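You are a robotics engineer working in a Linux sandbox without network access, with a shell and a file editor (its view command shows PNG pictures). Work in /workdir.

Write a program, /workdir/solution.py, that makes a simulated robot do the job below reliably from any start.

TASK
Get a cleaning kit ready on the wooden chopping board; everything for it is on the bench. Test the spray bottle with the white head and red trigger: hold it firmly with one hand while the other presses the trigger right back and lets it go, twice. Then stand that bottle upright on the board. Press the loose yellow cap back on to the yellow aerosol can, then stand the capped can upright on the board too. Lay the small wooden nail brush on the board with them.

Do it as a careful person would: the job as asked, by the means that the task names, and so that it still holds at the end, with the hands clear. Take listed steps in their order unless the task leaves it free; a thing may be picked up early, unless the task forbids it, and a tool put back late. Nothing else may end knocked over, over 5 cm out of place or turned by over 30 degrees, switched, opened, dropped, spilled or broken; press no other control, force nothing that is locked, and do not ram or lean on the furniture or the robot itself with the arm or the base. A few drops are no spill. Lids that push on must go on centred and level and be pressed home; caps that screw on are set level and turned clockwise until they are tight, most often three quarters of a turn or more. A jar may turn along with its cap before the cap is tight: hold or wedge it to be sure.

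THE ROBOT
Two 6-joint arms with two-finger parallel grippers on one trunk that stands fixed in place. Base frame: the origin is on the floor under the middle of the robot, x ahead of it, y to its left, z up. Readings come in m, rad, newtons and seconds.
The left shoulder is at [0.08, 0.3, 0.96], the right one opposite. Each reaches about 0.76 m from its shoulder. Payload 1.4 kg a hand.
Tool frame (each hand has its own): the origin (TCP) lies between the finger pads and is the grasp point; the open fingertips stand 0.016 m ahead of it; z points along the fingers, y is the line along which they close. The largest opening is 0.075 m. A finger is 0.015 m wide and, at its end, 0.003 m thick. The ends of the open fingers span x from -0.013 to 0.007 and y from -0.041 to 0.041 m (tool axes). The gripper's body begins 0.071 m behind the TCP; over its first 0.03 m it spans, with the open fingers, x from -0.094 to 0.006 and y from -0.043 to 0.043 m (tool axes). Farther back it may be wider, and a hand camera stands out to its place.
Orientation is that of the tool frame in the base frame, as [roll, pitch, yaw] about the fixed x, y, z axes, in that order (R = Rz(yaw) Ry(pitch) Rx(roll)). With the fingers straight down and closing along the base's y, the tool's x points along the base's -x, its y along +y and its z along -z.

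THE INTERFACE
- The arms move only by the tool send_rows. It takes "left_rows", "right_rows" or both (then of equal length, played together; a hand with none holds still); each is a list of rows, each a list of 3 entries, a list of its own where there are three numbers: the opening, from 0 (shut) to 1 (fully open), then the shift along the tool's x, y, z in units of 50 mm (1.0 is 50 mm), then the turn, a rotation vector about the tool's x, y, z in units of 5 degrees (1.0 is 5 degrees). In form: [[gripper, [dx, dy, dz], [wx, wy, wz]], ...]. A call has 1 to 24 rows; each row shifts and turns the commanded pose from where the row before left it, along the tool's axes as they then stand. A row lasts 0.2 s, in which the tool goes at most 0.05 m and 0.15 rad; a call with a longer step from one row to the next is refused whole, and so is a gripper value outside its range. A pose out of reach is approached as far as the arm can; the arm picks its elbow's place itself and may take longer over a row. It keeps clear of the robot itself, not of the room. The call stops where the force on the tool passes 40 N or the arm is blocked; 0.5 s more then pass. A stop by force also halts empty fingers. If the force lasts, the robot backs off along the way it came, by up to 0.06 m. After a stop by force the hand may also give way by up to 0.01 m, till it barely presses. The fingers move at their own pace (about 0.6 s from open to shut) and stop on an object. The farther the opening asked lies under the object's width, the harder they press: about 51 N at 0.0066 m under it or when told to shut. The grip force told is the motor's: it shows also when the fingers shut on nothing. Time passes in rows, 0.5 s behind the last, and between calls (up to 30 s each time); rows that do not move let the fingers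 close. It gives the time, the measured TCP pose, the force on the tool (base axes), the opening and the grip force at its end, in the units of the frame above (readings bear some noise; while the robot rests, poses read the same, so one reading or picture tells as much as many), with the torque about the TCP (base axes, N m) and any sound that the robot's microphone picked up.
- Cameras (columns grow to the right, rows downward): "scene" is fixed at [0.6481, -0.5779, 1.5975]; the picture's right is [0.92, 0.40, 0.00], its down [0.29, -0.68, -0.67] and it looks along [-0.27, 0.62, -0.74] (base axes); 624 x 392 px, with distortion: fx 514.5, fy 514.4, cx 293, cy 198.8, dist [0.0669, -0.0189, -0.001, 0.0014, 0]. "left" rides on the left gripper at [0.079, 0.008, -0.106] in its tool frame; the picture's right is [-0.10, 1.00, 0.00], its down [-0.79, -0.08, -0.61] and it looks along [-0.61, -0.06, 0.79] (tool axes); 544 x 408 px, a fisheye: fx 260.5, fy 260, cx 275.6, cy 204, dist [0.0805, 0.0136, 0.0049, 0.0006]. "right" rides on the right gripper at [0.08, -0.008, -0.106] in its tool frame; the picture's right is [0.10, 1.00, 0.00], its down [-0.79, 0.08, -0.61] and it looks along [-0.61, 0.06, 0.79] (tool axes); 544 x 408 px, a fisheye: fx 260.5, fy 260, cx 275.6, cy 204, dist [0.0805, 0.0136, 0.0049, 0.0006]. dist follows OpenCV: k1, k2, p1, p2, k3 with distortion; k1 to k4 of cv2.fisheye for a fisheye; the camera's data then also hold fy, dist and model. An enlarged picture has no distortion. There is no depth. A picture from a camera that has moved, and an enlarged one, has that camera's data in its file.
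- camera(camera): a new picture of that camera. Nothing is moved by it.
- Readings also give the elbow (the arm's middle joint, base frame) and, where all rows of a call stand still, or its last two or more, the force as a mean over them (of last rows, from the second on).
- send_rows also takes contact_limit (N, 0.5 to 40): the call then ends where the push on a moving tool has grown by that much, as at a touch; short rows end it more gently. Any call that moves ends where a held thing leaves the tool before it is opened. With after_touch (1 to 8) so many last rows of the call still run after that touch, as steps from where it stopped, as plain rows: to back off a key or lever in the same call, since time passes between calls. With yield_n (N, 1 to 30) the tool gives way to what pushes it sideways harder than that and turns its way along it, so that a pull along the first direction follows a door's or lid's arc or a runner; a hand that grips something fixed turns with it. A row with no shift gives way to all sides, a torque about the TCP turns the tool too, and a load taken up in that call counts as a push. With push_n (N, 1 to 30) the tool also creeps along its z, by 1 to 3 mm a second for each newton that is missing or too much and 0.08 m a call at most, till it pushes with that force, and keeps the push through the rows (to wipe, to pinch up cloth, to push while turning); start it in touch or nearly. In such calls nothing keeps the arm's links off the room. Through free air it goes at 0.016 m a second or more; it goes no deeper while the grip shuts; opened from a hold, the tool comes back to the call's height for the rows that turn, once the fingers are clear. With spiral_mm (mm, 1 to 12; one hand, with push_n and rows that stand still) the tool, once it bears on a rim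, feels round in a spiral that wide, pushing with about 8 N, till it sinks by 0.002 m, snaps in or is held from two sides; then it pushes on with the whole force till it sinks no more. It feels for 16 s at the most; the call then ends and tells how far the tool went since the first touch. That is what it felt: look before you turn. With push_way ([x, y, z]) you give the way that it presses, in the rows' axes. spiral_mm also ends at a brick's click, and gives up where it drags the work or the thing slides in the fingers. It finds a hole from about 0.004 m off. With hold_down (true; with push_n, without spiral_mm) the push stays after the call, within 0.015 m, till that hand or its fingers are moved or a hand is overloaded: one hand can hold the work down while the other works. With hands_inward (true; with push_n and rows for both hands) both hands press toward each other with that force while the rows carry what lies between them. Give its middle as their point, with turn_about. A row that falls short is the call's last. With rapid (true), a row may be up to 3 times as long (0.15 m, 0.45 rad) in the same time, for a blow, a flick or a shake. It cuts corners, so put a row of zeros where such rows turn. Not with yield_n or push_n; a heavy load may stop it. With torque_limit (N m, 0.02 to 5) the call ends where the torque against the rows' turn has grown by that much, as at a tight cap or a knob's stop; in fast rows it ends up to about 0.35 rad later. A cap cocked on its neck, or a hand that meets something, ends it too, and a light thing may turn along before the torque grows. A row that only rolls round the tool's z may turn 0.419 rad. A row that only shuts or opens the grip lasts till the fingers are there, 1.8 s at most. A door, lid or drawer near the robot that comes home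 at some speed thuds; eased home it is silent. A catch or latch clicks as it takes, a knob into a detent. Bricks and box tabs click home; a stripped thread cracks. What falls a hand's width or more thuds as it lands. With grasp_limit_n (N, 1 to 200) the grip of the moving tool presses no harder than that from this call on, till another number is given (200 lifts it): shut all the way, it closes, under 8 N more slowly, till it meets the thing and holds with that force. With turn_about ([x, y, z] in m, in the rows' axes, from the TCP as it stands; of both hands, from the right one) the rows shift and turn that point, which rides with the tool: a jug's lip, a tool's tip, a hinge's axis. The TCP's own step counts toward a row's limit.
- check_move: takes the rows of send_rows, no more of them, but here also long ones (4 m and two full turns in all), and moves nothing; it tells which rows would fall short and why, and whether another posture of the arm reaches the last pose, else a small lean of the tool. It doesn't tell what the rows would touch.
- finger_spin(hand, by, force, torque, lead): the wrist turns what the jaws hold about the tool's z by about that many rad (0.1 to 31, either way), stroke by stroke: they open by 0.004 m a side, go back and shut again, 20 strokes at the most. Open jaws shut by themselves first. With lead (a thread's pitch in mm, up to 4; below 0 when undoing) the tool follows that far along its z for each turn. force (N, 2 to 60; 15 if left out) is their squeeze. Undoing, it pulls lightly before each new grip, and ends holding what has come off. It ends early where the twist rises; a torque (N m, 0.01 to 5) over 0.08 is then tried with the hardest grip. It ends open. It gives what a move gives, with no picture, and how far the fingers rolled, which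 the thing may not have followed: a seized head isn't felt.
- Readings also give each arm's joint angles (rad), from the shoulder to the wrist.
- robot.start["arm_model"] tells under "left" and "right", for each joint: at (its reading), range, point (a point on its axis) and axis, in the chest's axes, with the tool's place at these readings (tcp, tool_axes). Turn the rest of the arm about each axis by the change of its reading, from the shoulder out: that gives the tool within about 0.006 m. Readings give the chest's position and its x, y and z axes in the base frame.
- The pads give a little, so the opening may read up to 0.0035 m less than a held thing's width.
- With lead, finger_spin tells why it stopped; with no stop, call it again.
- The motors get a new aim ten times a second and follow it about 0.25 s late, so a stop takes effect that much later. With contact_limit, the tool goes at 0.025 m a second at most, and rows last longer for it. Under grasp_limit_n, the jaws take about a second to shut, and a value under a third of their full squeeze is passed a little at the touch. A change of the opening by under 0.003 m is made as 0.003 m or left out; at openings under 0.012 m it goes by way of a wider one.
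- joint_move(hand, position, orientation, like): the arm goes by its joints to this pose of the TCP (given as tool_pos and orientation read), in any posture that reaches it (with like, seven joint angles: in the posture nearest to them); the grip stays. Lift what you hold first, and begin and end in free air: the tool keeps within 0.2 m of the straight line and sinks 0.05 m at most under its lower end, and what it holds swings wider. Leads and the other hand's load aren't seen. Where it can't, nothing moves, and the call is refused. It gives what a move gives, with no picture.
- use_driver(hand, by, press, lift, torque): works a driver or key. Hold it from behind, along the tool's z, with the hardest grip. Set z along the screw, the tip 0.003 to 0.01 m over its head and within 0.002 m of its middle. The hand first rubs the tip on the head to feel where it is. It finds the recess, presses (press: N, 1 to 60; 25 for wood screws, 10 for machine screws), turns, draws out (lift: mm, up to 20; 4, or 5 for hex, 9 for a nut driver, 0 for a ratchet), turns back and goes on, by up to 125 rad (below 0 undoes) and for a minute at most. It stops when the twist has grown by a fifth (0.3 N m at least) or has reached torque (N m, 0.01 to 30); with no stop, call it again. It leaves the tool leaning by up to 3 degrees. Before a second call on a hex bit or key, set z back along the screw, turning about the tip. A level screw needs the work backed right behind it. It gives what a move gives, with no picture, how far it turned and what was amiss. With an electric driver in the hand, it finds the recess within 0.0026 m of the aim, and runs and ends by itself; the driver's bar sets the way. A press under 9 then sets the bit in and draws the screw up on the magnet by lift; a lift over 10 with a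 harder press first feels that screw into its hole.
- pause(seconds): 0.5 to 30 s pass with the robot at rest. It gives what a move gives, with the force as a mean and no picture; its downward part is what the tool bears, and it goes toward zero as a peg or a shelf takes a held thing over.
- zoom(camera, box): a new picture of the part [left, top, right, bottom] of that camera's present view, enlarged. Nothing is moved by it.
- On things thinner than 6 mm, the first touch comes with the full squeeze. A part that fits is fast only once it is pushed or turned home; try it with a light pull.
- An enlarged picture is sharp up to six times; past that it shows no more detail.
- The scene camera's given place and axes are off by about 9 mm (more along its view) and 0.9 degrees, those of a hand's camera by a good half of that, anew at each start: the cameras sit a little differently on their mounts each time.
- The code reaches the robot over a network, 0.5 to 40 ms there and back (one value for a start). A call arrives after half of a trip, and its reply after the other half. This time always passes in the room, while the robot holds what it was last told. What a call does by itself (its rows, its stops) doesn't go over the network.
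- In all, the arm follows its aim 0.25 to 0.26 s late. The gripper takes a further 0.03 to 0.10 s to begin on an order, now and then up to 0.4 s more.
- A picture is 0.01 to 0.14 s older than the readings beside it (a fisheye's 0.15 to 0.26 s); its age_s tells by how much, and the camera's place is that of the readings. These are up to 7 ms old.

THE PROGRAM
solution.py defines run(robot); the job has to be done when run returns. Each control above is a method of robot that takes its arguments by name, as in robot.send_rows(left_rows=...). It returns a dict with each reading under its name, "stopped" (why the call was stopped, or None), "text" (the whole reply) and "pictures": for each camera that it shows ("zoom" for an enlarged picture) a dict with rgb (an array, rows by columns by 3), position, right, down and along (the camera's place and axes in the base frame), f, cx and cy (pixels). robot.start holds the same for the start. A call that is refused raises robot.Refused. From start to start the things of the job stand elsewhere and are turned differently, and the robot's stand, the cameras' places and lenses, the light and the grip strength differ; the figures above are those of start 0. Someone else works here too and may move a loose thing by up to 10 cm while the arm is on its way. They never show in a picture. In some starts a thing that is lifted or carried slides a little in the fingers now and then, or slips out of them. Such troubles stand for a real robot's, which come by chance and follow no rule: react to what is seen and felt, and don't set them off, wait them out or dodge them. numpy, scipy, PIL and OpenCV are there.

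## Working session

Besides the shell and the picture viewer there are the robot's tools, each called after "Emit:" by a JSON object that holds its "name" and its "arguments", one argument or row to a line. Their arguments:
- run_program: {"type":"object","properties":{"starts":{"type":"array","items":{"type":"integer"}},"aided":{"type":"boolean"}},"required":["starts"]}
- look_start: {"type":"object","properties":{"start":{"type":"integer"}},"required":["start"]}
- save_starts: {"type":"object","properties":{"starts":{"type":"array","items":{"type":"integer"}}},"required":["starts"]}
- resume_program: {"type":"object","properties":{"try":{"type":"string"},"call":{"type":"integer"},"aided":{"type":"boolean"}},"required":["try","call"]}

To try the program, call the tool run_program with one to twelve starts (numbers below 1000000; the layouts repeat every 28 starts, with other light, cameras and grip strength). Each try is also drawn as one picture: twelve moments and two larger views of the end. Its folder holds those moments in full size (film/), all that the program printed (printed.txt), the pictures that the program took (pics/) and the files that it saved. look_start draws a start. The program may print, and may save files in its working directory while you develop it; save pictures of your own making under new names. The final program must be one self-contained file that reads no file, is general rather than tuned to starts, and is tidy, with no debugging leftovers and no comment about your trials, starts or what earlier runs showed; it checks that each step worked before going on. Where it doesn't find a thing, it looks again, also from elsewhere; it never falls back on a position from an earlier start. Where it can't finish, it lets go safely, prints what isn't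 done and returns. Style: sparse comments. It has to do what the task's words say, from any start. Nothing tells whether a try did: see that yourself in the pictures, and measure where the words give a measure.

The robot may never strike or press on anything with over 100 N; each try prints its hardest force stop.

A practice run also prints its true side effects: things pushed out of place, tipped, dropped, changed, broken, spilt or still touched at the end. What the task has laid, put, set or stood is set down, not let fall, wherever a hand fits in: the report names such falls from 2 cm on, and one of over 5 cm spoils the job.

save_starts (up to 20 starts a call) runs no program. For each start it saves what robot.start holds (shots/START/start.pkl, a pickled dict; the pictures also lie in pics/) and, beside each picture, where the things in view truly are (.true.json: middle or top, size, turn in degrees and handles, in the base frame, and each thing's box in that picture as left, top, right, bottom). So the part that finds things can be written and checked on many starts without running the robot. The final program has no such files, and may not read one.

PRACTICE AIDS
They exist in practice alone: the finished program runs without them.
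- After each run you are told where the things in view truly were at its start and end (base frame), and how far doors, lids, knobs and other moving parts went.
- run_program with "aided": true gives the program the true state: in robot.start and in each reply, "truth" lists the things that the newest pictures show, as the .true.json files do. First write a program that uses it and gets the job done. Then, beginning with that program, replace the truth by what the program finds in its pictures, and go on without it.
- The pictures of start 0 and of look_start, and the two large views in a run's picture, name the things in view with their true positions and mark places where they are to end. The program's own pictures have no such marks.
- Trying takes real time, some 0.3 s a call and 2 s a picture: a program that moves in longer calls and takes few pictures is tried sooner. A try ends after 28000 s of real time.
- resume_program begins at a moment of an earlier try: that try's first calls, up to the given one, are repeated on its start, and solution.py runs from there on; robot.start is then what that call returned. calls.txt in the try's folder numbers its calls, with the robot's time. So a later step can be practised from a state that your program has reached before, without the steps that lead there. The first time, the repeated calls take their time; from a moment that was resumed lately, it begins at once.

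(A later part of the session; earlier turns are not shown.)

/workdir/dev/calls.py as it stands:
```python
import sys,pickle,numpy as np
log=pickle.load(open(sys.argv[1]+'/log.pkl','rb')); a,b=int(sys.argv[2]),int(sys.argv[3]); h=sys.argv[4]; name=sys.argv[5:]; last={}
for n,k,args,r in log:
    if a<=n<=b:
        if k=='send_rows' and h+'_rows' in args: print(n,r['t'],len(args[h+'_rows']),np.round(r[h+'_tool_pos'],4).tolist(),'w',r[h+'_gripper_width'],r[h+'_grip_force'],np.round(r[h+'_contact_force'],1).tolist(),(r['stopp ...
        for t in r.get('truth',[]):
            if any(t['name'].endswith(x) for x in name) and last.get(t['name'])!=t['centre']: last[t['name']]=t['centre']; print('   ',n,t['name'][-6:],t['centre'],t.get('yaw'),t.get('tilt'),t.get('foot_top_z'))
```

Emit:
{"name": "run_program", "arguments": {
  "starts": [82,83,84,85,86,87,88,89,101,102,104,109],
  "aided": true
}}

```text
start 82: the program ran to its end; ended at 209 s after 264 calls; force stops 0; side effects: citrus spray tipped; polish can tipped; picture: runs/022_start82/film.png
truly, at the start (base frame, m): citrus spray bottle middle [0.634, -0.103, 0.967], turned 6.0 degrees; citrus spray trigger middle [0.618, -0.105, 1.065], turned to -0.0 degrees (shut 0.0, open 19.0); board top [0.581, 0.143, 0.89], turned -84.0 degrees; wood polish can middle [0.502, -0.065, 0.977], turned -120.0 degrees; nail brush middle [0.542, 0.349, 0.885], turned -136.0 degrees; can cap middle [0.557, -0.192, 0.888], turned -84.0 degrees; wooden board middle [0.581, 0.143, 0.879], turned -84.0 degrees; bench left drawer middle [0.621, 0.373, 0.743], slid to 0.0 (shut 0.0, open 0.32); wood polish button middle [0.502, -0.065, 1.096], slid to -0.0 (shut 0.0, open 0.003); wooden spoon middle [0.66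, -0.502, 0.875], turned -84.0 degrees; bench middle drawer middle [0.668, -0.074, 0.743], slid to 0.0 (shut 0.0, open 0.32); spray head middle [0.645, -0.102, 0.997], turned 6.0 degrees; dinner plate middle [0.81, 0.268, 0.88], turned -84.0 degrees; bench right drawer middle [0.716, -0.522, 0.743], slid to 0.0 (shut 0.0, open 0.32); lot card middle [0.836, -0.318, 0.868], turned -95.0 degrees
truly, at the end (base frame, m): citrus spray bottle middle [0.773, -0.016, 0.904], turned 155.0 degrees; citrus spray trigger middle [0.827, 0.067, 0.913], turned to -0.0 degrees (shut 0.0, open 19.0); board top [0.581, 0.143, 0.89], turned -84.0 degrees; wood polish can middle [0.707, -0.248, 0.896], turned 119.0 degrees; nail brush middle [0.542, 0.349, 0.885], turned -136.0 degrees; can cap middle [0.637, -0.359, 0.888], turned -5.0 degrees; wooden board middle [0.581, 0.143, 0.879], turned -84.0 degrees
truly, parts that move: citrus spray trigger turns from 0 (shut) to 19 (open) degrees: -0 at the start, -0 to -0 on the way, -0 at the end; bench left drawer slides from 0 (shut) to 320 (open) mm: 0 at the start, 0 to 0 on the way, 0 at the end; wood polish button slides from 0 (shut) to 3 (open) mm: -0 at the start, -0 to -0 on the way, -0 at the end; bench middle drawer slides from 0 (shut) to 320 (open) mm: 0 at the start, 0 to 0 on the way, 0 at the end; bench right drawer slides from 0 (shut) to 320 (open) mm: 0 at the start, 0 to 0 on the way, 0 at the end
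0  (tle 0.02/551 cap 0.70/60 ush 0.58/76 ard 0.83/230)
      search can (inf,) False  e[-166 39 79] tilt 0/90
GAVE UP the can can't be found
real 668

start 83: the simulator could not run this start; take another

start 84: the program ran to its end; ended at 237 s after 236 calls; force stops 0; side effects: citrus spray tipped; picture: runs/022_start84/film.png
truly, at the start (base frame, m): citrus spray bottle middle [0.616, -0.23, 0.968], turned -5.0 degrees; citrus spray trigger middle [0.6, -0.229, 1.066], turned to -0.0 degrees (shut 0.0, open 19.0); board top [0.585, -0.003, 0.89], turned 166.0 degrees; wood polish can middle [0.494, -0.203, 0.978], turned -162.0 degrees; nail brush middle [0.565, 0.22, 0.885], turned 149.0 degrees; can cap middle [0.524, -0.303, 0.888], turned -95.0 degrees; wood polish button middle [0.494, -0.203, 1.096], slid to -0.0 (shut 0.0, open 0.003); bench middle drawer middle [0.655, -0.208, 0.743], slid to 0.0 (shut 0.0, open 0.32); spray head middle [0.627, -0.231, 0.998], turned -5.0 degrees; bench left drawer middle [0.691, 0.24, 0.743], slid to 0.0 (shut 0.0, open 0.32); wooden board middle [0.585, -0.003, 0.879], turned 166.0 degrees; wooden spoon middle [0.568, -0.627, 0.876], turned -95.0 degrees; lot card middle [0.775, -0.479, 0.869], turned -106.0 degrees; bench right drawer middle [0.619, -0.657, 0.743], slid to 0.0 (shut 0.0, open 0.32)
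truly, at the end (base frame, m): citrus spray bottle middle [0.727, -0.223, 0.922], turned -2.0 degrees; citrus spray trigger middle [0.823, -0.221, 0.947], turned to -0.0 degrees (shut 0.0, open 19.0); board top [0.584, 0.002, 0.89], turned 166.0 degrees; wood polish can middle [0.488, -0.502, 0.978], turned 160.0 degrees; nail brush middle [0.565, 0.22, 0.885], turned 149.0 degrees; wood polish button middle [0.488, -0.502, 1.096], slid to -0.0 (shut 0.0, open 0.003); can cap middle [0.56, -0.404, 0.888], turned -25.0 degrees; wooden board middle [0.584, 0.002, 0.879], turned 166.0 degrees
truly, parts that move: citrus spray trigger turns from 0 (shut) to 19 (open) degrees: -0 at the start, -0 to -0 on the way, -0 at the end; wood polish button slides from 0 (shut) to 3 (open) mm: -0 at the start, -0 to -0 on the way, -0 at the end; bench middle drawer slides from 0 (shut) to 320 (open) mm: 0 at the start, 0 to 0 on the way, 0 at the end; bench left drawer slides from 0 (shut) to 320 (open) mm: 0 at the start, 0 to 0 on the way, 0 at the end; bench right drawer slides from 0 (shut) to 320 (open) mm: 0 at the start, 0 to 0 on the way, 0 at the end
4/124 ush 0.76/148 ard 0.78/354)
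      search spray bottle (inf,) False  e[-105 -3 44] y-2 tilt 0/85
GAVE UP the spray bottle can't be found
real 644

start 85: the program ran to its end; ended at 270 s after 295 calls; force stops 0; side effects: none; picture: runs/022_start85/film.png
truly, at the start (base frame, m): citrus spray bottle middle [0.587, -0.136, 0.967], turned 3.0 degrees; citrus spray trigger middle [0.571, -0.136, 1.064], turned to -0.0 degrees (shut 0.0, open 19.0); board top [0.539, 0.155, 0.889], turned 90.0 degrees; wood polish can middle [0.524, -0.065, 0.976], turned -177.0 degrees; nail brush middle [0.504, 0.383, 0.884], turned 163.0 degrees; can cap middle [0.505, -0.219, 0.887], turned -87.0 degrees; wooden board middle [0.539, 0.155, 0.878], turned 90.0 degrees; bench left drawer middle [0.603, 0.34, 0.742], slid to 0.0 (shut 0.0, open 0.32); wooden spoon middle [0.589, -0.536, 0.875], turned -87.0 degrees; bench middle drawer middle [0.623, -0.109, 0.742], slid to 0.0 (shut 0.0, open 0.32); spray head middle [0.599, -0.135, 0.996], turned 3.0 degrees; wood polish button middle [0.524, -0.065, 1.095], slid to -0.0 (shut 0.0, open 0.003); bench right drawer middle [0.643, -0.559, 0.742], slid to 0.0 (shut 0.0, open 0.32); lot card middle [0.776, -0.363, 0.867], turned -98.0 degrees; dinner plate middle [0.785, 0.223, 0.879], turned -87.0 degrees
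truly, at the end (base frame, m): citrus spray bottle middle [0.578, 0.093, 0.989], turned 76.0 degrees; citrus spray trigger middle [0.574, 0.077, 1.086], turned to -0.0 degrees (shut 0.0, open 19.0); board top [0.539, 0.155, 0.889], turned 90.0 degrees; wood polish can middle [0.497, 0.078, 0.998], turned 169.0 degrees; nail brush middle [0.529, 0.239, 0.906], turned 179.0 degrees; can cap middle [0.497, 0.078, 1.112], turned -113.0 degrees; spray head middle [0.581, 0.104, 1.018], turned 76.0 degrees; wooden board middle [0.539, 0.155, 0.878], turned 90.0 degrees
truly, parts that move: citrus spray trigger turns from 0 (shut) to 19 (open) degrees: -0 at the start, -0 to 19 on the way, -0 at the end; bench left drawer slides from 0 (shut) to 320 (open) mm: 0 at the start, 0 to 0 on the way, 0 at the end; bench middle drawer slides from 0 (shut) to 320 (open) mm: 0 at the start, 0 to 0 on the way, 0 at the end; wood polish button slides from 0 (shut) to 3 (open) mm: -0 at the start, -0 to -0 on the way, -0 at the end; bench right drawer slides from 0 (shut) to 320 (open) mm: 0 at the start, 0 to 0 on the way, 0 at the end; hand vacuum power button slides from 0 (shut) to 2 (open) mm: -0 at the start, -0 to -0 on the way, -0 at the end; spray starch button slides from 0 (shut) to 3 (open) mm: -0 at the start, -0 to -0 on the way, -0 at the end
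he hands clear 289 265.8
  295 check_kit: | BOARD s0.88 n295 d1.9 m1 e[0 -1 -1] y-0  (can 0.63/331 tle 0.58/445 ush 0.74/109)
DONE 295 269.5
real 767

start 86: the program ran to its end; ended at 295 s after 340 calls; force stops 0; side effects: none; picture: runs/022_start86/film.png
truly, at the start (base frame, m): citrus spray bottle middle [0.554, -0.168, 0.96], turned -7.0 degrees; citrus spray trigger middle [0.538, -0.167, 1.058], turned to -0.0 degrees (shut 0.0, open 19.0); board top [0.548, 0.091, 0.882], turned 173.0 degrees; wood polish can middle [0.429, -0.093, 0.97], turned 165.0 degrees; nail brush middle [0.622, 0.236, 0.877], turned -26.0 degrees; can cap middle [0.459, -0.238, 0.88], turned -97.0 degrees; wooden board middle [0.548, 0.091, 0.871], turned 173.0 degrees; bench left drawer middle [0.645, 0.299, 0.736], slid to 0.0 (shut 0.0, open 0.32); wood polish button middle [0.429, -0.093, 1.088], slid to -0.0 (shut 0.0, open 0.003); wooden spoon middle [0.492, -0.564, 0.868], turned -97.0 degrees; spray head middle [0.565, -0.17, 0.99], turned -7.0 degrees; bench middle drawer middle [0.593, -0.148, 0.736], slid to 0.0 (shut 0.0, open 0.32); bench right drawer middle [0.542, -0.595, 0.736], slid to 0.0 (shut 0.0, open 0.32); lot card middle [0.705, -0.422, 0.861], turned -108.0 degrees; dinner plate middle [0.806, 0.155, 0.873], turned -97.0 degrees
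truly, at the end (base frame, m): citrus spray bottle middle [0.618, 0.119, 0.982], turned 13.0 degrees; citrus spray trigger middle [0.602, 0.115, 1.08], turned to -0.0 degrees (shut 0.0, open 19.0); board top [0.548, 0.091, 0.882], turned 173.0 degrees; wood polish can middle [0.566, 0.046, 0.992], turned 148.0 degrees; nail brush middle [0.494, 0.133, 0.899], turned -35.0 degrees; can cap middle [0.566, 0.046, 1.106], turned -160.0 degrees; spray head middle [0.629, 0.121, 1.012], turned 13.0 degrees; wooden board middle [0.548, 0.091, 0.871], turned 173.0 degrees
truly, parts that move: citrus spray trigger turns from 0 (shut) to 19 (open) degrees: -0 at the start, -0 to 19 on the way, -0 at the end; bench left drawer slides from 0 (shut) to 320 (open) mm: 0 at the start, 0 to 0 on the way, 0 at the end; wood polish button slides from 0 (shut) to 3 (open) mm: -0 at the start, -0 to -0 on the way, -0 at the end; bench middle drawer slides from 0 (shut) to 320 (open) mm: 0 at the start, 0 to 0 on the way, 0 at the end; bench right drawer slides from 0 (shut) to 320 (open) mm: 0 at the start, 0 to 0 on the way, 0 at the end; hand vacuum power button slides from 0 (shut) to 2 (open) mm: -0 at the start, -0 to -0 on the way, -0 at the end; spray starch button slides from 0 (shut) to 3 (open) mm: -0 at the start, -0 to -0 on the way, -0 at the end
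 the hands clear 334 291.3
  340 check_kit: | BOARD s0.74 n323 d1.9 m1 e[0 0 -1] y0  (can 0.58/490 tle 0.59/237 ush 0.72/133)
DONE 340 295.1
real 836

start 87: the program ran to its end; ended at 215 s after 279 calls; force stops 0; side effects: citrus spray tipped; polish can tipped; picture: runs/022_start87/film.png
truly, at the start (base frame, m): citrus spray bottle middle [0.636, -0.142, 0.957], turned 5.0 degrees; citrus spray trigger middle [0.62, -0.144, 1.054], turned to -0.0 degrees (shut 0.0, open 19.0); board top [0.555, 0.078, 0.879], turned -97.0 degrees; wood polish can middle [0.53, -0.136, 0.966], turned 135.0 degrees; nail brush middle [0.58, 0.283, 0.874], turned 166.0 degrees; can cap middle [0.558, -0.23, 0.877], turned -85.0 degrees; wooden board middle [0.555, 0.078, 0.868], turned -97.0 degrees; bench left drawer middle [0.631, 0.334, 0.732], slid to 0.0 (shut 0.0, open 0.32); wood polish button middle [0.53, -0.136, 1.085], slid to -0.0 (shut 0.0, open 0.003); spray head middle [0.648, -0.141, 0.986], turned 5.0 degrees; bench middle drawer middle [0.671, -0.114, 0.732], slid to 0.0 (shut 0.0, open 0.32); wooden spoon middle [0.656, -0.542, 0.865], turned -85.0 degrees; dinner plate middle [0.818, 0.225, 0.869], turned -85.0 degrees; bench right drawer middle [0.711, -0.562, 0.732], slid to 0.0 (shut 0.0, open 0.32); lot card middle [0.835, -0.361, 0.857], turned -96.0 degrees
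truly, at the end (base frame, m): citrus spray bottle middle [0.674, -0.003, 0.888], turned 1.0 degrees; citrus spray trigger middle [0.657, 0.095, 0.893], turned to -0.0 degrees (shut 0.0, open 19.0); board top [0.555, 0.078, 0.879], turned -97.0 degrees; wood polish can middle [0.681, -0.266, 0.885], turned -63.0 degrees; nail brush middle [0.58, 0.283, 0.874], turned 166.0 degrees; can cap middle [0.61, -0.372, 0.877], turned -27.0 degrees; wooden board middle [0.555, 0.078, 0.868], turned -97.0 degrees
truly, parts that move: citrus spray trigger turns from 0 (shut) to 19 (open) degrees: -0 at the start, -0 to -0 on the way, -0 at the end; bench left drawer slides from 0 (shut) to 320 (open) mm: 0 at the start, 0 to 0 on the way, 0 at the end; wood polish button slides from 0 (shut) to 3 (open) mm: -0 at the start, -0 to -0 on the way, -0 at the end; bench middle drawer slides from 0 (shut) to 320 (open) mm: 0 at the start, 0 to 0 on the way, 0 at the end; bench right drawer slides from 0 (shut) to 320 (open) mm: 0 at the start, 0 to 0 on the way, 0 at the end
0  (tle -0.03/608 cap 0.58/60 ush 0.57/74 ard 0.90/229)
      search can (inf,) False  e[-140 6 79] tilt 0/90
GAVE UP the can can't be found
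real 689

start 88: the program ran to its end; ended at 187 s after 202 calls; force stops 0; side effects: none; picture: runs/022_start88/film.png
truly, at the start (base frame, m): citrus spray bottle middle [0.579, -0.135, 0.953], turned 0.0 degrees; citrus spray trigger middle [0.563, -0.135, 1.051], turned to -0.0 degrees (shut 0.0, open 19.0); board top [0.551, 0.115, 0.875], turned -90.0 degrees; wood polish can middle [0.478, -0.104, 0.963], turned -109.0 degrees; nail brush middle [0.534, 0.395, 0.87], turned 6.0 degrees; can cap middle [0.493, -0.215, 0.873], turned -90.0 degrees; wooden board middle [0.551, 0.115, 0.864], turned -90.0 degrees; bench left drawer middle [0.612, 0.341, 0.728], slid to 0.0 (shut 0.0, open 0.32); wood polish button middle [0.478, -0.104, 1.081], slid to -0.0 (shut 0.0, open 0.003); wooden spoon middle [0.566, -0.535, 0.861], turned -90.0 degrees; spray head middle [0.591, -0.135, 0.983], turned 0.0 degrees; bench middle drawer middle [0.616, -0.109, 0.728], slid to 0.0 (shut 0.0, open 0.32); lot card middle [0.76, -0.368, 0.853], turned -101.0 degrees; bench right drawer middle [0.62, -0.559, 0.728], slid to 0.0 (shut 0.0, open 0.32); dinner plate middle [0.79, 0.217, 0.865], turned -90.0 degrees
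truly, at the end (base frame, m): citrus spray bottle middle [0.593, 0.061, 0.975], turned 83.0 degrees; citrus spray trigger middle [0.591, 0.045, 1.073], turned to -0.0 degrees (shut 0.0, open 19.0); board top [0.551, 0.115, 0.875], turned -89.0 degrees; wood polish can middle [0.487, -0.354, 0.963], turned -143.0 degrees; nail brush middle [0.534, 0.395, 0.87], turned 6.0 degrees; wood polish button middle [0.487, -0.354, 1.081], slid to -0.0 (shut 0.0, open 0.003); can cap middle [0.482, -0.411, 0.873], turned -107.0 degrees; spray head middle [0.594, 0.072, 1.005], turned 83.0 degrees; wooden board middle [0.551, 0.115, 0.864], turned -89.0 degrees; wooden spoon middle [0.566, -0.535, 0.861], turned -90.0 degrees
truly, parts that move: citrus spray trigger turns from 0 (shut) to 19 (open) degrees: -0 at the start, -0 to 19 on the way, -0 at the end; bench left drawer slides from 0 (shut) to 320 (open) mm: 0 at the start, 0 to 0 on the way, 0 at the end; wood polish button slides from 0 (shut) to 3 (open) mm: -0 at the start, -0 to -0 on the way, -0 at the end; bench middle drawer slides from 0 (shut) to 320 (open) mm: 0 at the start, 0 to 0 on the way, 0 at the end; bench right drawer slides from 0 (shut) to 320 (open) mm: 0 at the start, 0 to 0 on the way, 0 at the end; spray starch button slides from 0 (shut) to 3 (open) mm: -0 at the start, -0 to -0 on the way, -0 at the end
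for_missing<recover: | CAP s0.81 n64 d3.2 m0 e[1 4 1]  (can 0.66/508 tle 0.69/285 ush 0.00/0 ard 0.74/63)
GAVE UP no hand can get at the cap
real 551

start 89: the program ran to its end; ended at 225 s after 274 calls; force stops 0; side effects: citrus spray tipped; polish can tipped; picture: runs/022_start89/film.png
truly, at the start (base frame, m): citrus spray bottle middle [0.587, -0.114, 0.952], turned 5.0 degrees; citrus spray trigger middle [0.571, -0.116, 1.05], turned to -0.0 degrees (shut 0.0, open 19.0); board top [0.515, 0.14, 0.874], turned 73.0 degrees; wood polish can middle [0.459, -0.081, 0.962], turned 164.0 degrees; nail brush middle [0.556, 0.385, 0.869], turned -70.0 degrees; can cap middle [0.508, -0.201, 0.872], turned -85.0 degrees; wooden board middle [0.515, 0.14, 0.863], turned 73.0 degrees; bench left drawer middle [0.585, 0.362, 0.728], slid to 0.0 (shut 0.0, open 0.32); wood polish button middle [0.459, -0.081, 1.08], slid to -0.0 (shut 0.0, open 0.003); wooden spoon middle [0.603, -0.514, 0.86], turned -85.0 degrees; spray head middle [0.598, -0.113, 0.982], turned 5.0 degrees; bench middle drawer middle [0.622, -0.086, 0.728], slid to 0.0 (shut 0.0, open 0.32); dinner plate middle [0.772, 0.252, 0.865], turned -85.0 degrees; bench right drawer middle [0.658, -0.535, 0.728], slid to 0.0 (shut 0.0, open 0.32); lot card middle [0.784, -0.334, 0.853], turned -96.0 degrees
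truly, at the end (base frame, m): citrus spray bottle middle [0.616, 0.023, 0.883], turned -6.0 degrees; citrus spray trigger middle [0.611, 0.122, 0.887], turned to -0.0 degrees (shut 0.0, open 19.0); board top [0.515, 0.14, 0.874], turned 73.0 degrees; wood polish can middle [0.645, -0.264, 0.88], turned -57.0 degrees; nail brush middle [0.556, 0.385, 0.869], turned -70.0 degrees; can cap middle [0.564, -0.375, 0.872], turned -23.0 degrees; wooden board middle [0.515, 0.14, 0.863], turned 73.0 degrees; wooden spoon middle [0.603, -0.514, 0.86], turned -85.0 degrees; spray head middle [0.63, 0.051, 0.879], turned -6.0 degrees
truly, parts that move: citrus spray trigger turns from 0 (shut) to 19 (open) degrees: -0 at the start, -0 to -0 on the way, -0 at the end; bench left drawer slides from 0 (shut) to 320 (open) mm: 0 at the start, 0 to 0 on the way, 0 at the end; wood polish button slides from 0 (shut) to 3 (open) mm: -0 at the start, -0 to -0 on the way, -0 at the end; bench middle drawer slides from 0 (shut) to 320 (open) mm: 0 at the start, 0 to 0 on the way, 0 at the end; bench right drawer slides from 0 (shut) to 320 (open) mm: 0 at the start, 0 to 0 on the way, 0 at the end
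  (tle -0.02/609 cap 0.77/60 ush 0.60/70 ard 0.64/196)
      search can (inf,) False  e[-153 17 81] tilt 0/90
GAVE UP the can can't be found
real 700

start 101: the program ran to its end; ended at 292 s after 335 calls; force stops 0; side effects: none; picture: runs/022_start101/film.png
truly, at the start (base frame, m): citrus spray bottle middle [0.62, -0.085, 0.952], turned 3.0 degrees; citrus spray trigger middle [0.604, -0.086, 1.05], turned to -0.0 degrees (shut 0.0, open 19.0); board top [0.559, 0.177, 0.875], turned 7.0 degrees; wood polish can middle [0.518, -0.023, 0.962], turned -36.0 degrees; nail brush middle [0.56, 0.382, 0.87], turned -47.0 degrees; can cap middle [0.538, -0.169, 0.873], turned -87.0 degrees; wooden board middle [0.559, 0.177, 0.864], turned 7.0 degrees; bench left drawer middle [0.634, 0.391, 0.728], slid to 0.0 (shut 0.0, open 0.32); wooden spoon middle [0.623, -0.485, 0.86], turned -87.0 degrees; wood polish button middle [0.518, -0.023, 1.081], slid to -0.0 (shut 0.0, open 0.003); spray head middle [0.632, -0.085, 0.982], turned 3.0 degrees; bench right drawer middle [0.678, -0.508, 0.728], slid to 0.0 (shut 0.0, open 0.32); bench middle drawer middle [0.656, -0.058, 0.728], slid to 0.0 (shut 0.0, open 0.32); lot card middle [0.81, -0.311, 0.853], turned -98.0 degrees; dinner plate middle [0.817, 0.275, 0.865], turned -87.0 degrees
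truly, at the end (base frame, m): citrus spray bottle middle [0.627, 0.177, 0.974], turned 42.0 degrees; citrus spray trigger middle [0.615, 0.166, 1.072], turned to -0.0 degrees (shut 0.0, open 19.0); board top [0.559, 0.177, 0.875], turned 7.0 degrees; wood polish can middle [0.48, 0.12, 0.984], turned -14.0 degrees; nail brush middle [0.505, 0.221, 0.892], turned -4.0 degrees; can cap middle [0.48, 0.12, 1.098], turned -81.0 degrees; spray head middle [0.635, 0.185, 1.004], turned 42.0 degrees; wooden board middle [0.559, 0.177, 0.864], turned 7.0 degrees
truly, parts that move: citrus spray trigger turns from 0 (shut) to 19 (open) degrees: -0 at the start, -0 to 19 on the way, -0 at the end; bench left drawer slides from 0 (shut) to 320 (open) mm: 0 at the start, 0 to 0 on the way, 0 at the end; wood polish button slides from 0 (shut) to 3 (open) mm: -0 at the start, -0 to -0 on the way, -0 at the end; bench right drawer slides from 0 (shut) to 320 (open) mm: 0 at the start, 0 to 0 on the way, 0 at the end; bench middle drawer slides from 0 (shut) to 320 (open) mm: 0 at the start, 0 to 0 on the way, 0 at the end; spray starch button slides from 0 (shut) to 3 (open) mm: -0 at the start, -0 to -0 on the way, -0 at the end
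 the hands clear 329 287.9
  335 check_kit: | BOARD s0.78 n315 d2.0 m1 e[-1 2 -0] y0  (can 0.65/458 tle 0.57/575 ush 0.62/99)
DONE 335 291.8
real 819

start 102: the program ran to its end; ended at 198 s after 271 calls; force stops 0; side effects: citrus spray tipped; polish can tipped; picture: runs/022_start102/film.png
truly, at the start (base frame, m): citrus spray bottle middle [0.635, -0.195, 0.964], turned -1.0 degrees; citrus spray trigger middle [0.618, -0.195, 1.062], turned to -0.0 degrees (shut 0.0, open 19.0); board top [0.628, 0.027, 0.886], turned 87.0 degrees; wood polish can middle [0.521, -0.188, 0.974], turned 29.0 degrees; nail brush middle [0.607, 0.317, 0.881], turned -28.0 degrees; can cap middle [0.548, -0.274, 0.884], turned -91.0 degrees; wood polish button middle [0.521, -0.188, 1.092], slid to -0.0 (shut 0.0, open 0.003); bench left drawer middle [0.676, 0.28, 0.739], slid to 0.0 (shut 0.0, open 0.32); bench middle drawer middle [0.672, -0.17, 0.739], slid to 0.0 (shut 0.0, open 0.32); spray head middle [0.646, -0.195, 0.994], turned -1.0 degrees; wooden board middle [0.628, 0.027, 0.875], turned 87.0 degrees; wooden spoon middle [0.614, -0.595, 0.872], turned -91.0 degrees; lot card middle [0.811, -0.432, 0.864], turned -102.0 degrees; bench right drawer middle [0.667, -0.62, 0.739], slid to 0.0 (shut 0.0, open 0.32)
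truly, at the end (base frame, m): citrus spray bottle middle [0.819, -0.095, 0.903], turned 167.0 degrees; citrus spray trigger middle [0.857, -0.003, 0.907], turned to -0.0 degrees (shut 0.0, open 19.0); board top [0.628, 0.027, 0.886], turned 87.0 degrees; wood polish can middle [0.756, -0.475, 0.892], turned 116.0 degrees; nail brush middle [0.607, 0.317, 0.881], turned -28.0 degrees; can cap middle [0.585, -0.438, 0.884], turned -32.0 degrees; wooden board middle [0.628, 0.027, 0.875], turned 87.0 degrees
truly, parts that move: citrus spray trigger turns from 0 (shut) to 19 (open) degrees: -0 at the start, -0 to -0 on the way, -0 at the end; wood polish button slides from 0 (shut) to 3 (open) mm: -0 at the start, -0 to -0 on the way, -0 at the end; bench left drawer slides from 0 (shut) to 320 (open) mm: 0 at the start, 0 to 0 on the way, 0 at the end; bench middle drawer slides from 0 (shut) to 320 (open) mm: 0 at the start, 0 to 0 on the way, 0 at the end; bench right drawer slides from 0 (shut) to 320 (open) mm: 0 at the start, 0 to 0 on the way, 0 at the end
 (tle -0.07/603 cap 0.73/62 ush 0.50/40 ard 0.83/256)
      search can (inf,) False  e[-226 175 79] tilt 0/90
GAVE UP the can can't be found
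real 655

start 104: the program ran to its end; ended at 253 s after 355 calls; force stops 0; side effects: polish can tipped; polish can/cap on the floor; picture: runs/022_start104/film.png
truly, at the start (base frame, m): citrus spray bottle middle [0.569, -0.176, 0.957], turned -4.0 degrees; citrus spray trigger middle [0.553, -0.175, 1.055], turned to -0.0 degrees (shut 0.0, open 19.0); board top [0.525, 0.042, 0.879], turned 80.0 degrees; wood polish can middle [0.474, -0.157, 0.966], turned -110.0 degrees; nail brush middle [0.508, 0.321, 0.874], turned 56.0 degrees; can cap middle [0.478, -0.251, 0.877], turned -94.0 degrees; wood polish button middle [0.474, -0.157, 1.085], slid to -0.0 (shut 0.0, open 0.003); bench left drawer middle [0.638, 0.295, 0.732], slid to 0.0 (shut 0.0, open 0.32); wooden board middle [0.525, 0.042, 0.868], turned 80.0 degrees; spray head middle [0.581, -0.177, 0.987], turned -4.0 degrees; bench middle drawer middle [0.608, -0.154, 0.732], slid to 0.0 (shut 0.0, open 0.32); wooden spoon middle [0.526, -0.574, 0.865], turned -94.0 degrees; lot card middle [0.732, -0.423, 0.857], turned -105.0 degrees; bench right drawer middle [0.578, -0.603, 0.732], slid to 0.0 (shut 0.0, open 0.32); dinner plate middle [0.806, 0.158, 0.869], turned -94.0 degrees; slate middle [0.789, -0.091, 0.861], turned -94.0 degrees
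truly, at the end (base frame, m): citrus spray bottle middle [0.543, -0.013, 0.979], turned 80.0 degrees; citrus spray trigger middle [0.541, -0.029, 1.077], turned to -0.0 degrees (shut 0.0, open 19.0); board top [0.522, 0.05, 0.879], turned 81.0 degrees; wood polish can middle [0.494, -0.42, 0.885], turned 153.0 degrees; nail brush middle [0.508, 0.321, 0.874], turned 56.0 degrees; spray head middle [0.545, -0.002, 1.009], turned 80.0 degrees; wood polish button middle [0.441, -0.526, 0.885], slid to -0.0 (shut 0.0, open 0.003); wooden board middle [0.522, 0.05, 0.868], turned 81.0 degrees; wooden spoon middle [0.526, -0.574, 0.865], turned -94.0 degrees
truly, parts that move: citrus spray trigger turns from 0 (shut) to 19 (open) degrees: -0 at the start, -0 to 19 on the way, -0 at the end; wood polish button slides from 0 (shut) to 3 (open) mm: -0 at the start, -0 to -0 on the way, -0 at the end; bench left drawer slides from 0 (shut) to 320 (open) mm: 0 at the start, 0 to 0 on the way, 0 at the end; bench middle drawer slides from 0 (shut) to 320 (open) mm: 0 at the start, 0 to 0 on the way, 0 at the end; bench right drawer slides from 0 (shut) to 320 (open) mm: 0 at the start, 0 to 0 on the way, 0 at the end
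90  (tle 0.63/581 cap 0.02/124 ush 0.00/0 ard 0.81/151)
      search can (inf,) False  e[36 120 79] tilt 0/90
GAVE UP the can can't be found
real 778

start 109: the program ran to its end; ended at 314 s after 335 calls; force stops 0; side effects: none; picture: runs/022_start109/film.png
truly, at the start (base frame, m): citrus spray bottle middle [0.637, -0.083, 0.954], turned -6.0 degrees; citrus spray trigger middle [0.621, -0.081, 1.052], turned to -0.0 degrees (shut 0.0, open 19.0); board top [0.616, 0.155, 0.877], turned -93.0 degrees; wood polish can middle [0.527, -0.052, 0.964], turned -67.0 degrees; nail brush middle [0.572, 0.388, 0.872], turned -132.0 degrees; can cap middle [0.543, -0.153, 0.875], turned -96.0 degrees; wooden board middle [0.616, 0.155, 0.866], turned -93.0 degrees; wooden spoon middle [0.578, -0.479, 0.862], turned -96.0 degrees; wood polish button middle [0.527, -0.052, 1.083], slid to -0.0 (shut 0.0, open 0.003); bench right drawer middle [0.628, -0.51, 0.73], slid to 0.0 (shut 0.0, open 0.32); bench left drawer middle [0.725, 0.385, 0.73], slid to 0.0 (shut 0.0, open 0.32); spray head middle [0.648, -0.084, 0.984], turned -6.0 degrees; lot card middle [0.789, -0.336, 0.855], turned -107.0 degrees; bench middle drawer middle [0.676, -0.062, 0.73], slid to 0.0 (shut 0.0, open 0.32)
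truly, at the end (base frame, m): citrus spray bottle middle [0.649, 0.097, 0.976], turned 67.0 degrees; citrus spray trigger middle [0.642, 0.082, 1.074], turned to -0.0 degrees (shut 0.0, open 19.0); board top [0.616, 0.155, 0.877], turned -93.0 degrees; wood polish can middle [0.568, 0.071, 0.986], turned -69.0 degrees; nail brush middle [0.603, 0.239, 0.894], turned 175.0 degrees; can cap middle [0.568, 0.071, 1.1], turned -14.0 degrees; spray head middle [0.653, 0.108, 1.006], turned 67.0 degrees; wooden board middle [0.616, 0.155, 0.866], turned -93.0 degrees; wooden spoon middle [0.578, -0.479, 0.862], turned -96.0 degrees
truly, parts that move: citrus spray trigger turns from 0 (shut) to 19 (open) degrees: -0 at the start, -0 to 19 on the way, -0 at the end; wood polish button slides from 0 (shut) to 3 (open) mm: -0 at the start, -0 to -0 on the way, -0 at the end; bench right drawer slides from 0 (shut) to 320 (open) mm: 0 at the start, 0 to 0 on the way, 0 at the end; bench left drawer slides from 0 (shut) to 320 (open) mm: 0 at the start, 0 to 0 on the way, 0 at the end; bench middle drawer slides from 0 (shut) to 320 (open) mm: 0 at the start, 0 to 0 on the way, 0 at the end; hand vacuum power button slides from 0 (shut) to 2 (open) mm: -0 at the start, -0 to -0 on the way, -0 at the end; spray starch button slides from 0 (shut) to 3 (open) mm: -0 at the start, -0 to -0 on the way, -0 at the end
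the hands clear 329 309.4
  335 check_kit: | BOARD s0.76 n294 d2.1 m0 e[-1 0 -0] y0  (can 0.67/449 tle 0.54/416 ush 0.82/126)
DONE 335 313.8
real 851
```

```bash
cd /workdir && for s in 88 84 87; do sed -n 8,22p runs/022_start$s/out.txt | cut -c1-200; done; dev/py dev/calls.py runs/022_start88 44 62 right can cap | cut -c1-170
```

```text
== test the spray bottle 33 30.4
  37 go<take<make_way<test_bottle:  (can 0.61/449 tle 0.69/529 cap 0.82/86 ush 0.50/74 ard 0.79/233)
  41 take<make_way<test_bottle: | CAN s0.68 n435 d1.7 m1 e[2 2 -2]  (tle 0.65/422 cap 0.54/24 ush 0.58/68 ard 0.86/238)
  43 take<make_way<test_bottle: | CAN s0.39 n105 d1.9 m2 e[3 3 -2]  (tle 0.75/63 cap 0.00/0 ush 0.60/42 ard 0.84/137)
  49 take<make_way<test_bottle: | CAN* s0.66 n258 d1.9 m2 e[4 0 -0] tilt 1/1  (tle 0.67/402 cap 0.51/22 ush 0.57/44 ard 0.86/212)
  53 go<set_down<make_way<test_bottle: | CAN* s0.62 n237 d2.2 m4 e[2 2 -0] tilt 1/1  (tle 0.74/366 cap 0.22/24 ush 0.00/0 ard 0.84/176)
      search cap (0.14,) False  e[11 190 -0]
  59 set_down<make_way<test_bottle: | CAN* s0.72 n213 d2.4 m1 e[3 2 -1] tilt 0/1  (tle 0.64/545 cap -0.03/94 ush 0.00/0 ard 0.80/97)
      search cap (0.14,) False  e[12 195 -0]
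  69 set_down<make_way<test_bottle: | CAN s0.70 n417 d2.0 m3 e[3 2 -1]  (tle 0.64/581 cap -0.07/110 ush 0.00/0 ard 0.81/114)
      search cap (0.14,) False  e[12 197 -0]
  75 go<take<test_bottle:  (can 0.67/198 tle 0.70/456 cap 0.01/90 ush 0.00/0 ard 0.80/129)
      search cap (0.14,) False  e[12 197 -0]
  81 take<test_bottle: | SPRAY BOTTLE s0.72 n570 d1.5 m3 e[2 3 -1] y0  (can 0.58/144 cap 0.01/102 ush 0.00/0 ard 0.86/164)
  83 take<test_bottle: | SPRAY BOTTLE s0.69 n224 d1.7 m2 e[3 3 -1] y1  (can 0.00/0 cap -0.06/11 ush 0.00/0 ard 0.72/49)
== test the spray bottle 33 29.8
  37 go<take<make_way<test_bottle:  (can 0.59/512 tle 0.63/529 cap 0.79/60 ush 0.61/74 ard 0.78/309)
  41 take<make_way<test_bottle: | CAN s0.70 n441 d1.8 m2 e[3 2 -3]  (tle 0.61/467 cap 0.43/12 ush 0.42/73 ard 0.82/309)
  43 take<make_way<test_bottle: | CAN s0.52 n102 d2.0 m1 e[5 2 -3]  (tle 0.61/66 cap 0.31/7 ush 0.39/34 ard 0.80/88)
  49 take<make_way<test_bottle: | CAN* s0.67 n237 d2.2 m2 e[3 2 -1] tilt 1/1  (tle 0.66/353 cap 0.00/0 ush 0.56/32 ard 0.75/223)
  53 go<set_down<make_way<test_bottle: | CAN* s0.69 n220 d2.4 m1 e[3 2 -2] tilt 1/1  (tle 0.67/424 cap 0.43/35 ush 0.00/0 ard 0.76/217)
      search cap (0.14,) True [ 0.034 -0.103 -0.   ] e[-2 1 -2]
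  59 set_down<make_way<test_bottle: | CAN* s0.69 n208 d2.6 m1 e[4 2 -1] tilt 1/1  (tle 0.59/544 cap 0.00/97 ush 0.00/0 ard 0.72/148)
Trying again: the cap has moved.
  64 look_for_missing<recover: | CAP s0.86 n78 d2.6 m2 e[0 2 -2]  (tle 0.60/559 ush 0.00/0 ard 0.71/152)
  68 set_down<make_way<test_bottle: | CAN* s0.68 n197 d2.6 m0 e[4 2 -1] tilt 0/1  (tle 0.68/303 cap 0.72/91 ush 0.00/0 ard 0.67/152)
  76 set_down<make_way<test_bottle: | CAN s0.69 n413 d2.1 m3 e[4 2 -3]  (tle 0.59/480 cap 0.74/100 ush 0.00/0 ard 0.69/152)
  80 go<take<test_bottle:  (can 0.65/284 tle 0.67/525 cap 0.75/89 ush 0.00/0 ard 0.70/170)
  84 take<test_bottle: | SPRAY BOTTLE s0.72 n578 d1.6 m2 e[3 2 -3] y0  (can 0.26/40 cap 0.73/83 ush 0.00/0 ard 0.82/221)
  86 take<test_bottle: | SPRAY BOTTLE s0.58 n217 d1.7 m2 e[5 1 -3] y1  (can 0.00/0 cap 0.00/0 ush 0.00/0 ard 0.70/45)
== test the spray bottle 33 29.6
  37 go<take<make_way<test_bottle:  (can 0.62/498 tle 0.62/487 cap 0.80/64 ush 0.57/74 ard 0.85/269)
  41 take<make_way<test_bottle: | CAN s0.69 n437 d1.8 m2 e[2 2 -2]  (tle 0.65/417 cap 0.44/18 ush 0.62/74 ard 0.82/222)
  45 take<make_way<test_bottle: | CAN s0.63 n101 d1.8 m1 e[2 1 -2]  (tle 0.64/41 cap 0.00/0 ush 0.62/43 ard 0.54/57)
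  51 take<make_way<test_bottle: | CAN* s0.71 n243 d2.0 m1 e[1 2 -1] tilt 1/1  (tle 0.71/308 cap 0.28/6 ush 0.35/43 ard 0.85/144)
  55 go<set_down<make_way<test_bottle: | CAN* s0.71 n219 d2.3 m2 e[1 1 -1] tilt 1/0  (tle 0.71/367 cap 0.28/36 ush 0.00/0 ard 0.86/143)
      search cap (0.14,) True [ 0.042 -0.125  0.   ] e[-2 0 -2]
  61 set_down<make_way<test_bottle: | CAN* s0.63 n205 d2.3 m0 e[1 0 -1] tilt 1/0  (tle 0.61/526 cap -0.02/104 ush 0.00/0 ard 0.81/99)
Trying again: the cap has moved.
  66 look_for_missing<recover: | CAP s0.70 n46 d4.5 m1 e[-1 1 -2]  (tle 0.58/522 ush 0.00/0 ard 0.80/94)
      search cap (0.14,) False  e[-1 1 -2]
  71 look_for_missing<recover: | CAP s0.71 n40 d4.3 m1 e[-2 0 -2]  (tle 0.55/519 ush 0.00/0 ard 0.74/56)
      search cap (0.14,) True [-0.001 -0.001 -0.   ] e[-3 -0 -2]
  76 look_for_missing<recover: | CAP s0.74 n51 d4.8 m2 e[-1 1 -2]  (tle 0.56/601 ush 0.41/64 ard 0.88/191)
      search cap (inf,) True [-0.002 -0.001 -0.   ] e[-3 -1 -2]
44 56.8 4 [0.4701, -0.0953, 1.0128] w 0.0548 52.2 [-3.0, -1.5, 0.1] 
    44 sh can [0.477, -0.102, 0.963] -109.0 1 [0.853, 1.073]
    44 an cap [0.493, -0.215, 0.873] -90.0 0 [0.853, 0.893]
45 58.0 3 [0.4704, -0.0951, 1.0143] w 0.0548 52.6 [-2.0, -1.8, -3.6] 
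46 59.5 5 [0.4701, -0.0964, 1.0372] w 0.0548 51.9 [0.1, 0.8, -8.1] 
    46 sh can [0.476, -0.103, 0.985] -109.0 1 [0.875, 1.095]
50 62.6 9 [0.4964, -0.2239, 1.0354] w 0.0548 51.9 [3.6, 1.4, -2.0] 
    50 sh can [0.5, -0.225, 0.984] -125.0 1 [0.874, 1.094]
    50 an cap [0.497, -0.281, 0.873] -102.0 0 [0.853, 0.893]
54 65.6 9 [0.4816, -0.3519, 1.0388] w 0.0548 51.4 [2.9, -0.6, -3.3] 
    54 sh can [0.486, -0.349, 0.988] -143.0 1 [0.878, 1.097]
    54 an cap [0.483, -0.404, 0.873] -107.0 0 [0.853, 0.893]
60 68.2 6 [0.4813, -0.3573, 1.0132] w 0.0548 52.2 [0.3, 0.4, -0.7] 
    60 sh can [0.486, -0.354, 0.963] -143.0 0 [0.853, 1.073]
    60 an cap [0.482, -0.409, 0.873] -108.0 0 [0.853, 0.893]
61 69.4 3 [0.4806, -0.3571, 1.0116] w 0.0548 51.8 [0.6, 0.8, 0.3] 
62 70.5 3 [0.4809, -0.3571, 1.0124] w 0.0548 52.1 [1.9, 0.5, -1.3] 
```

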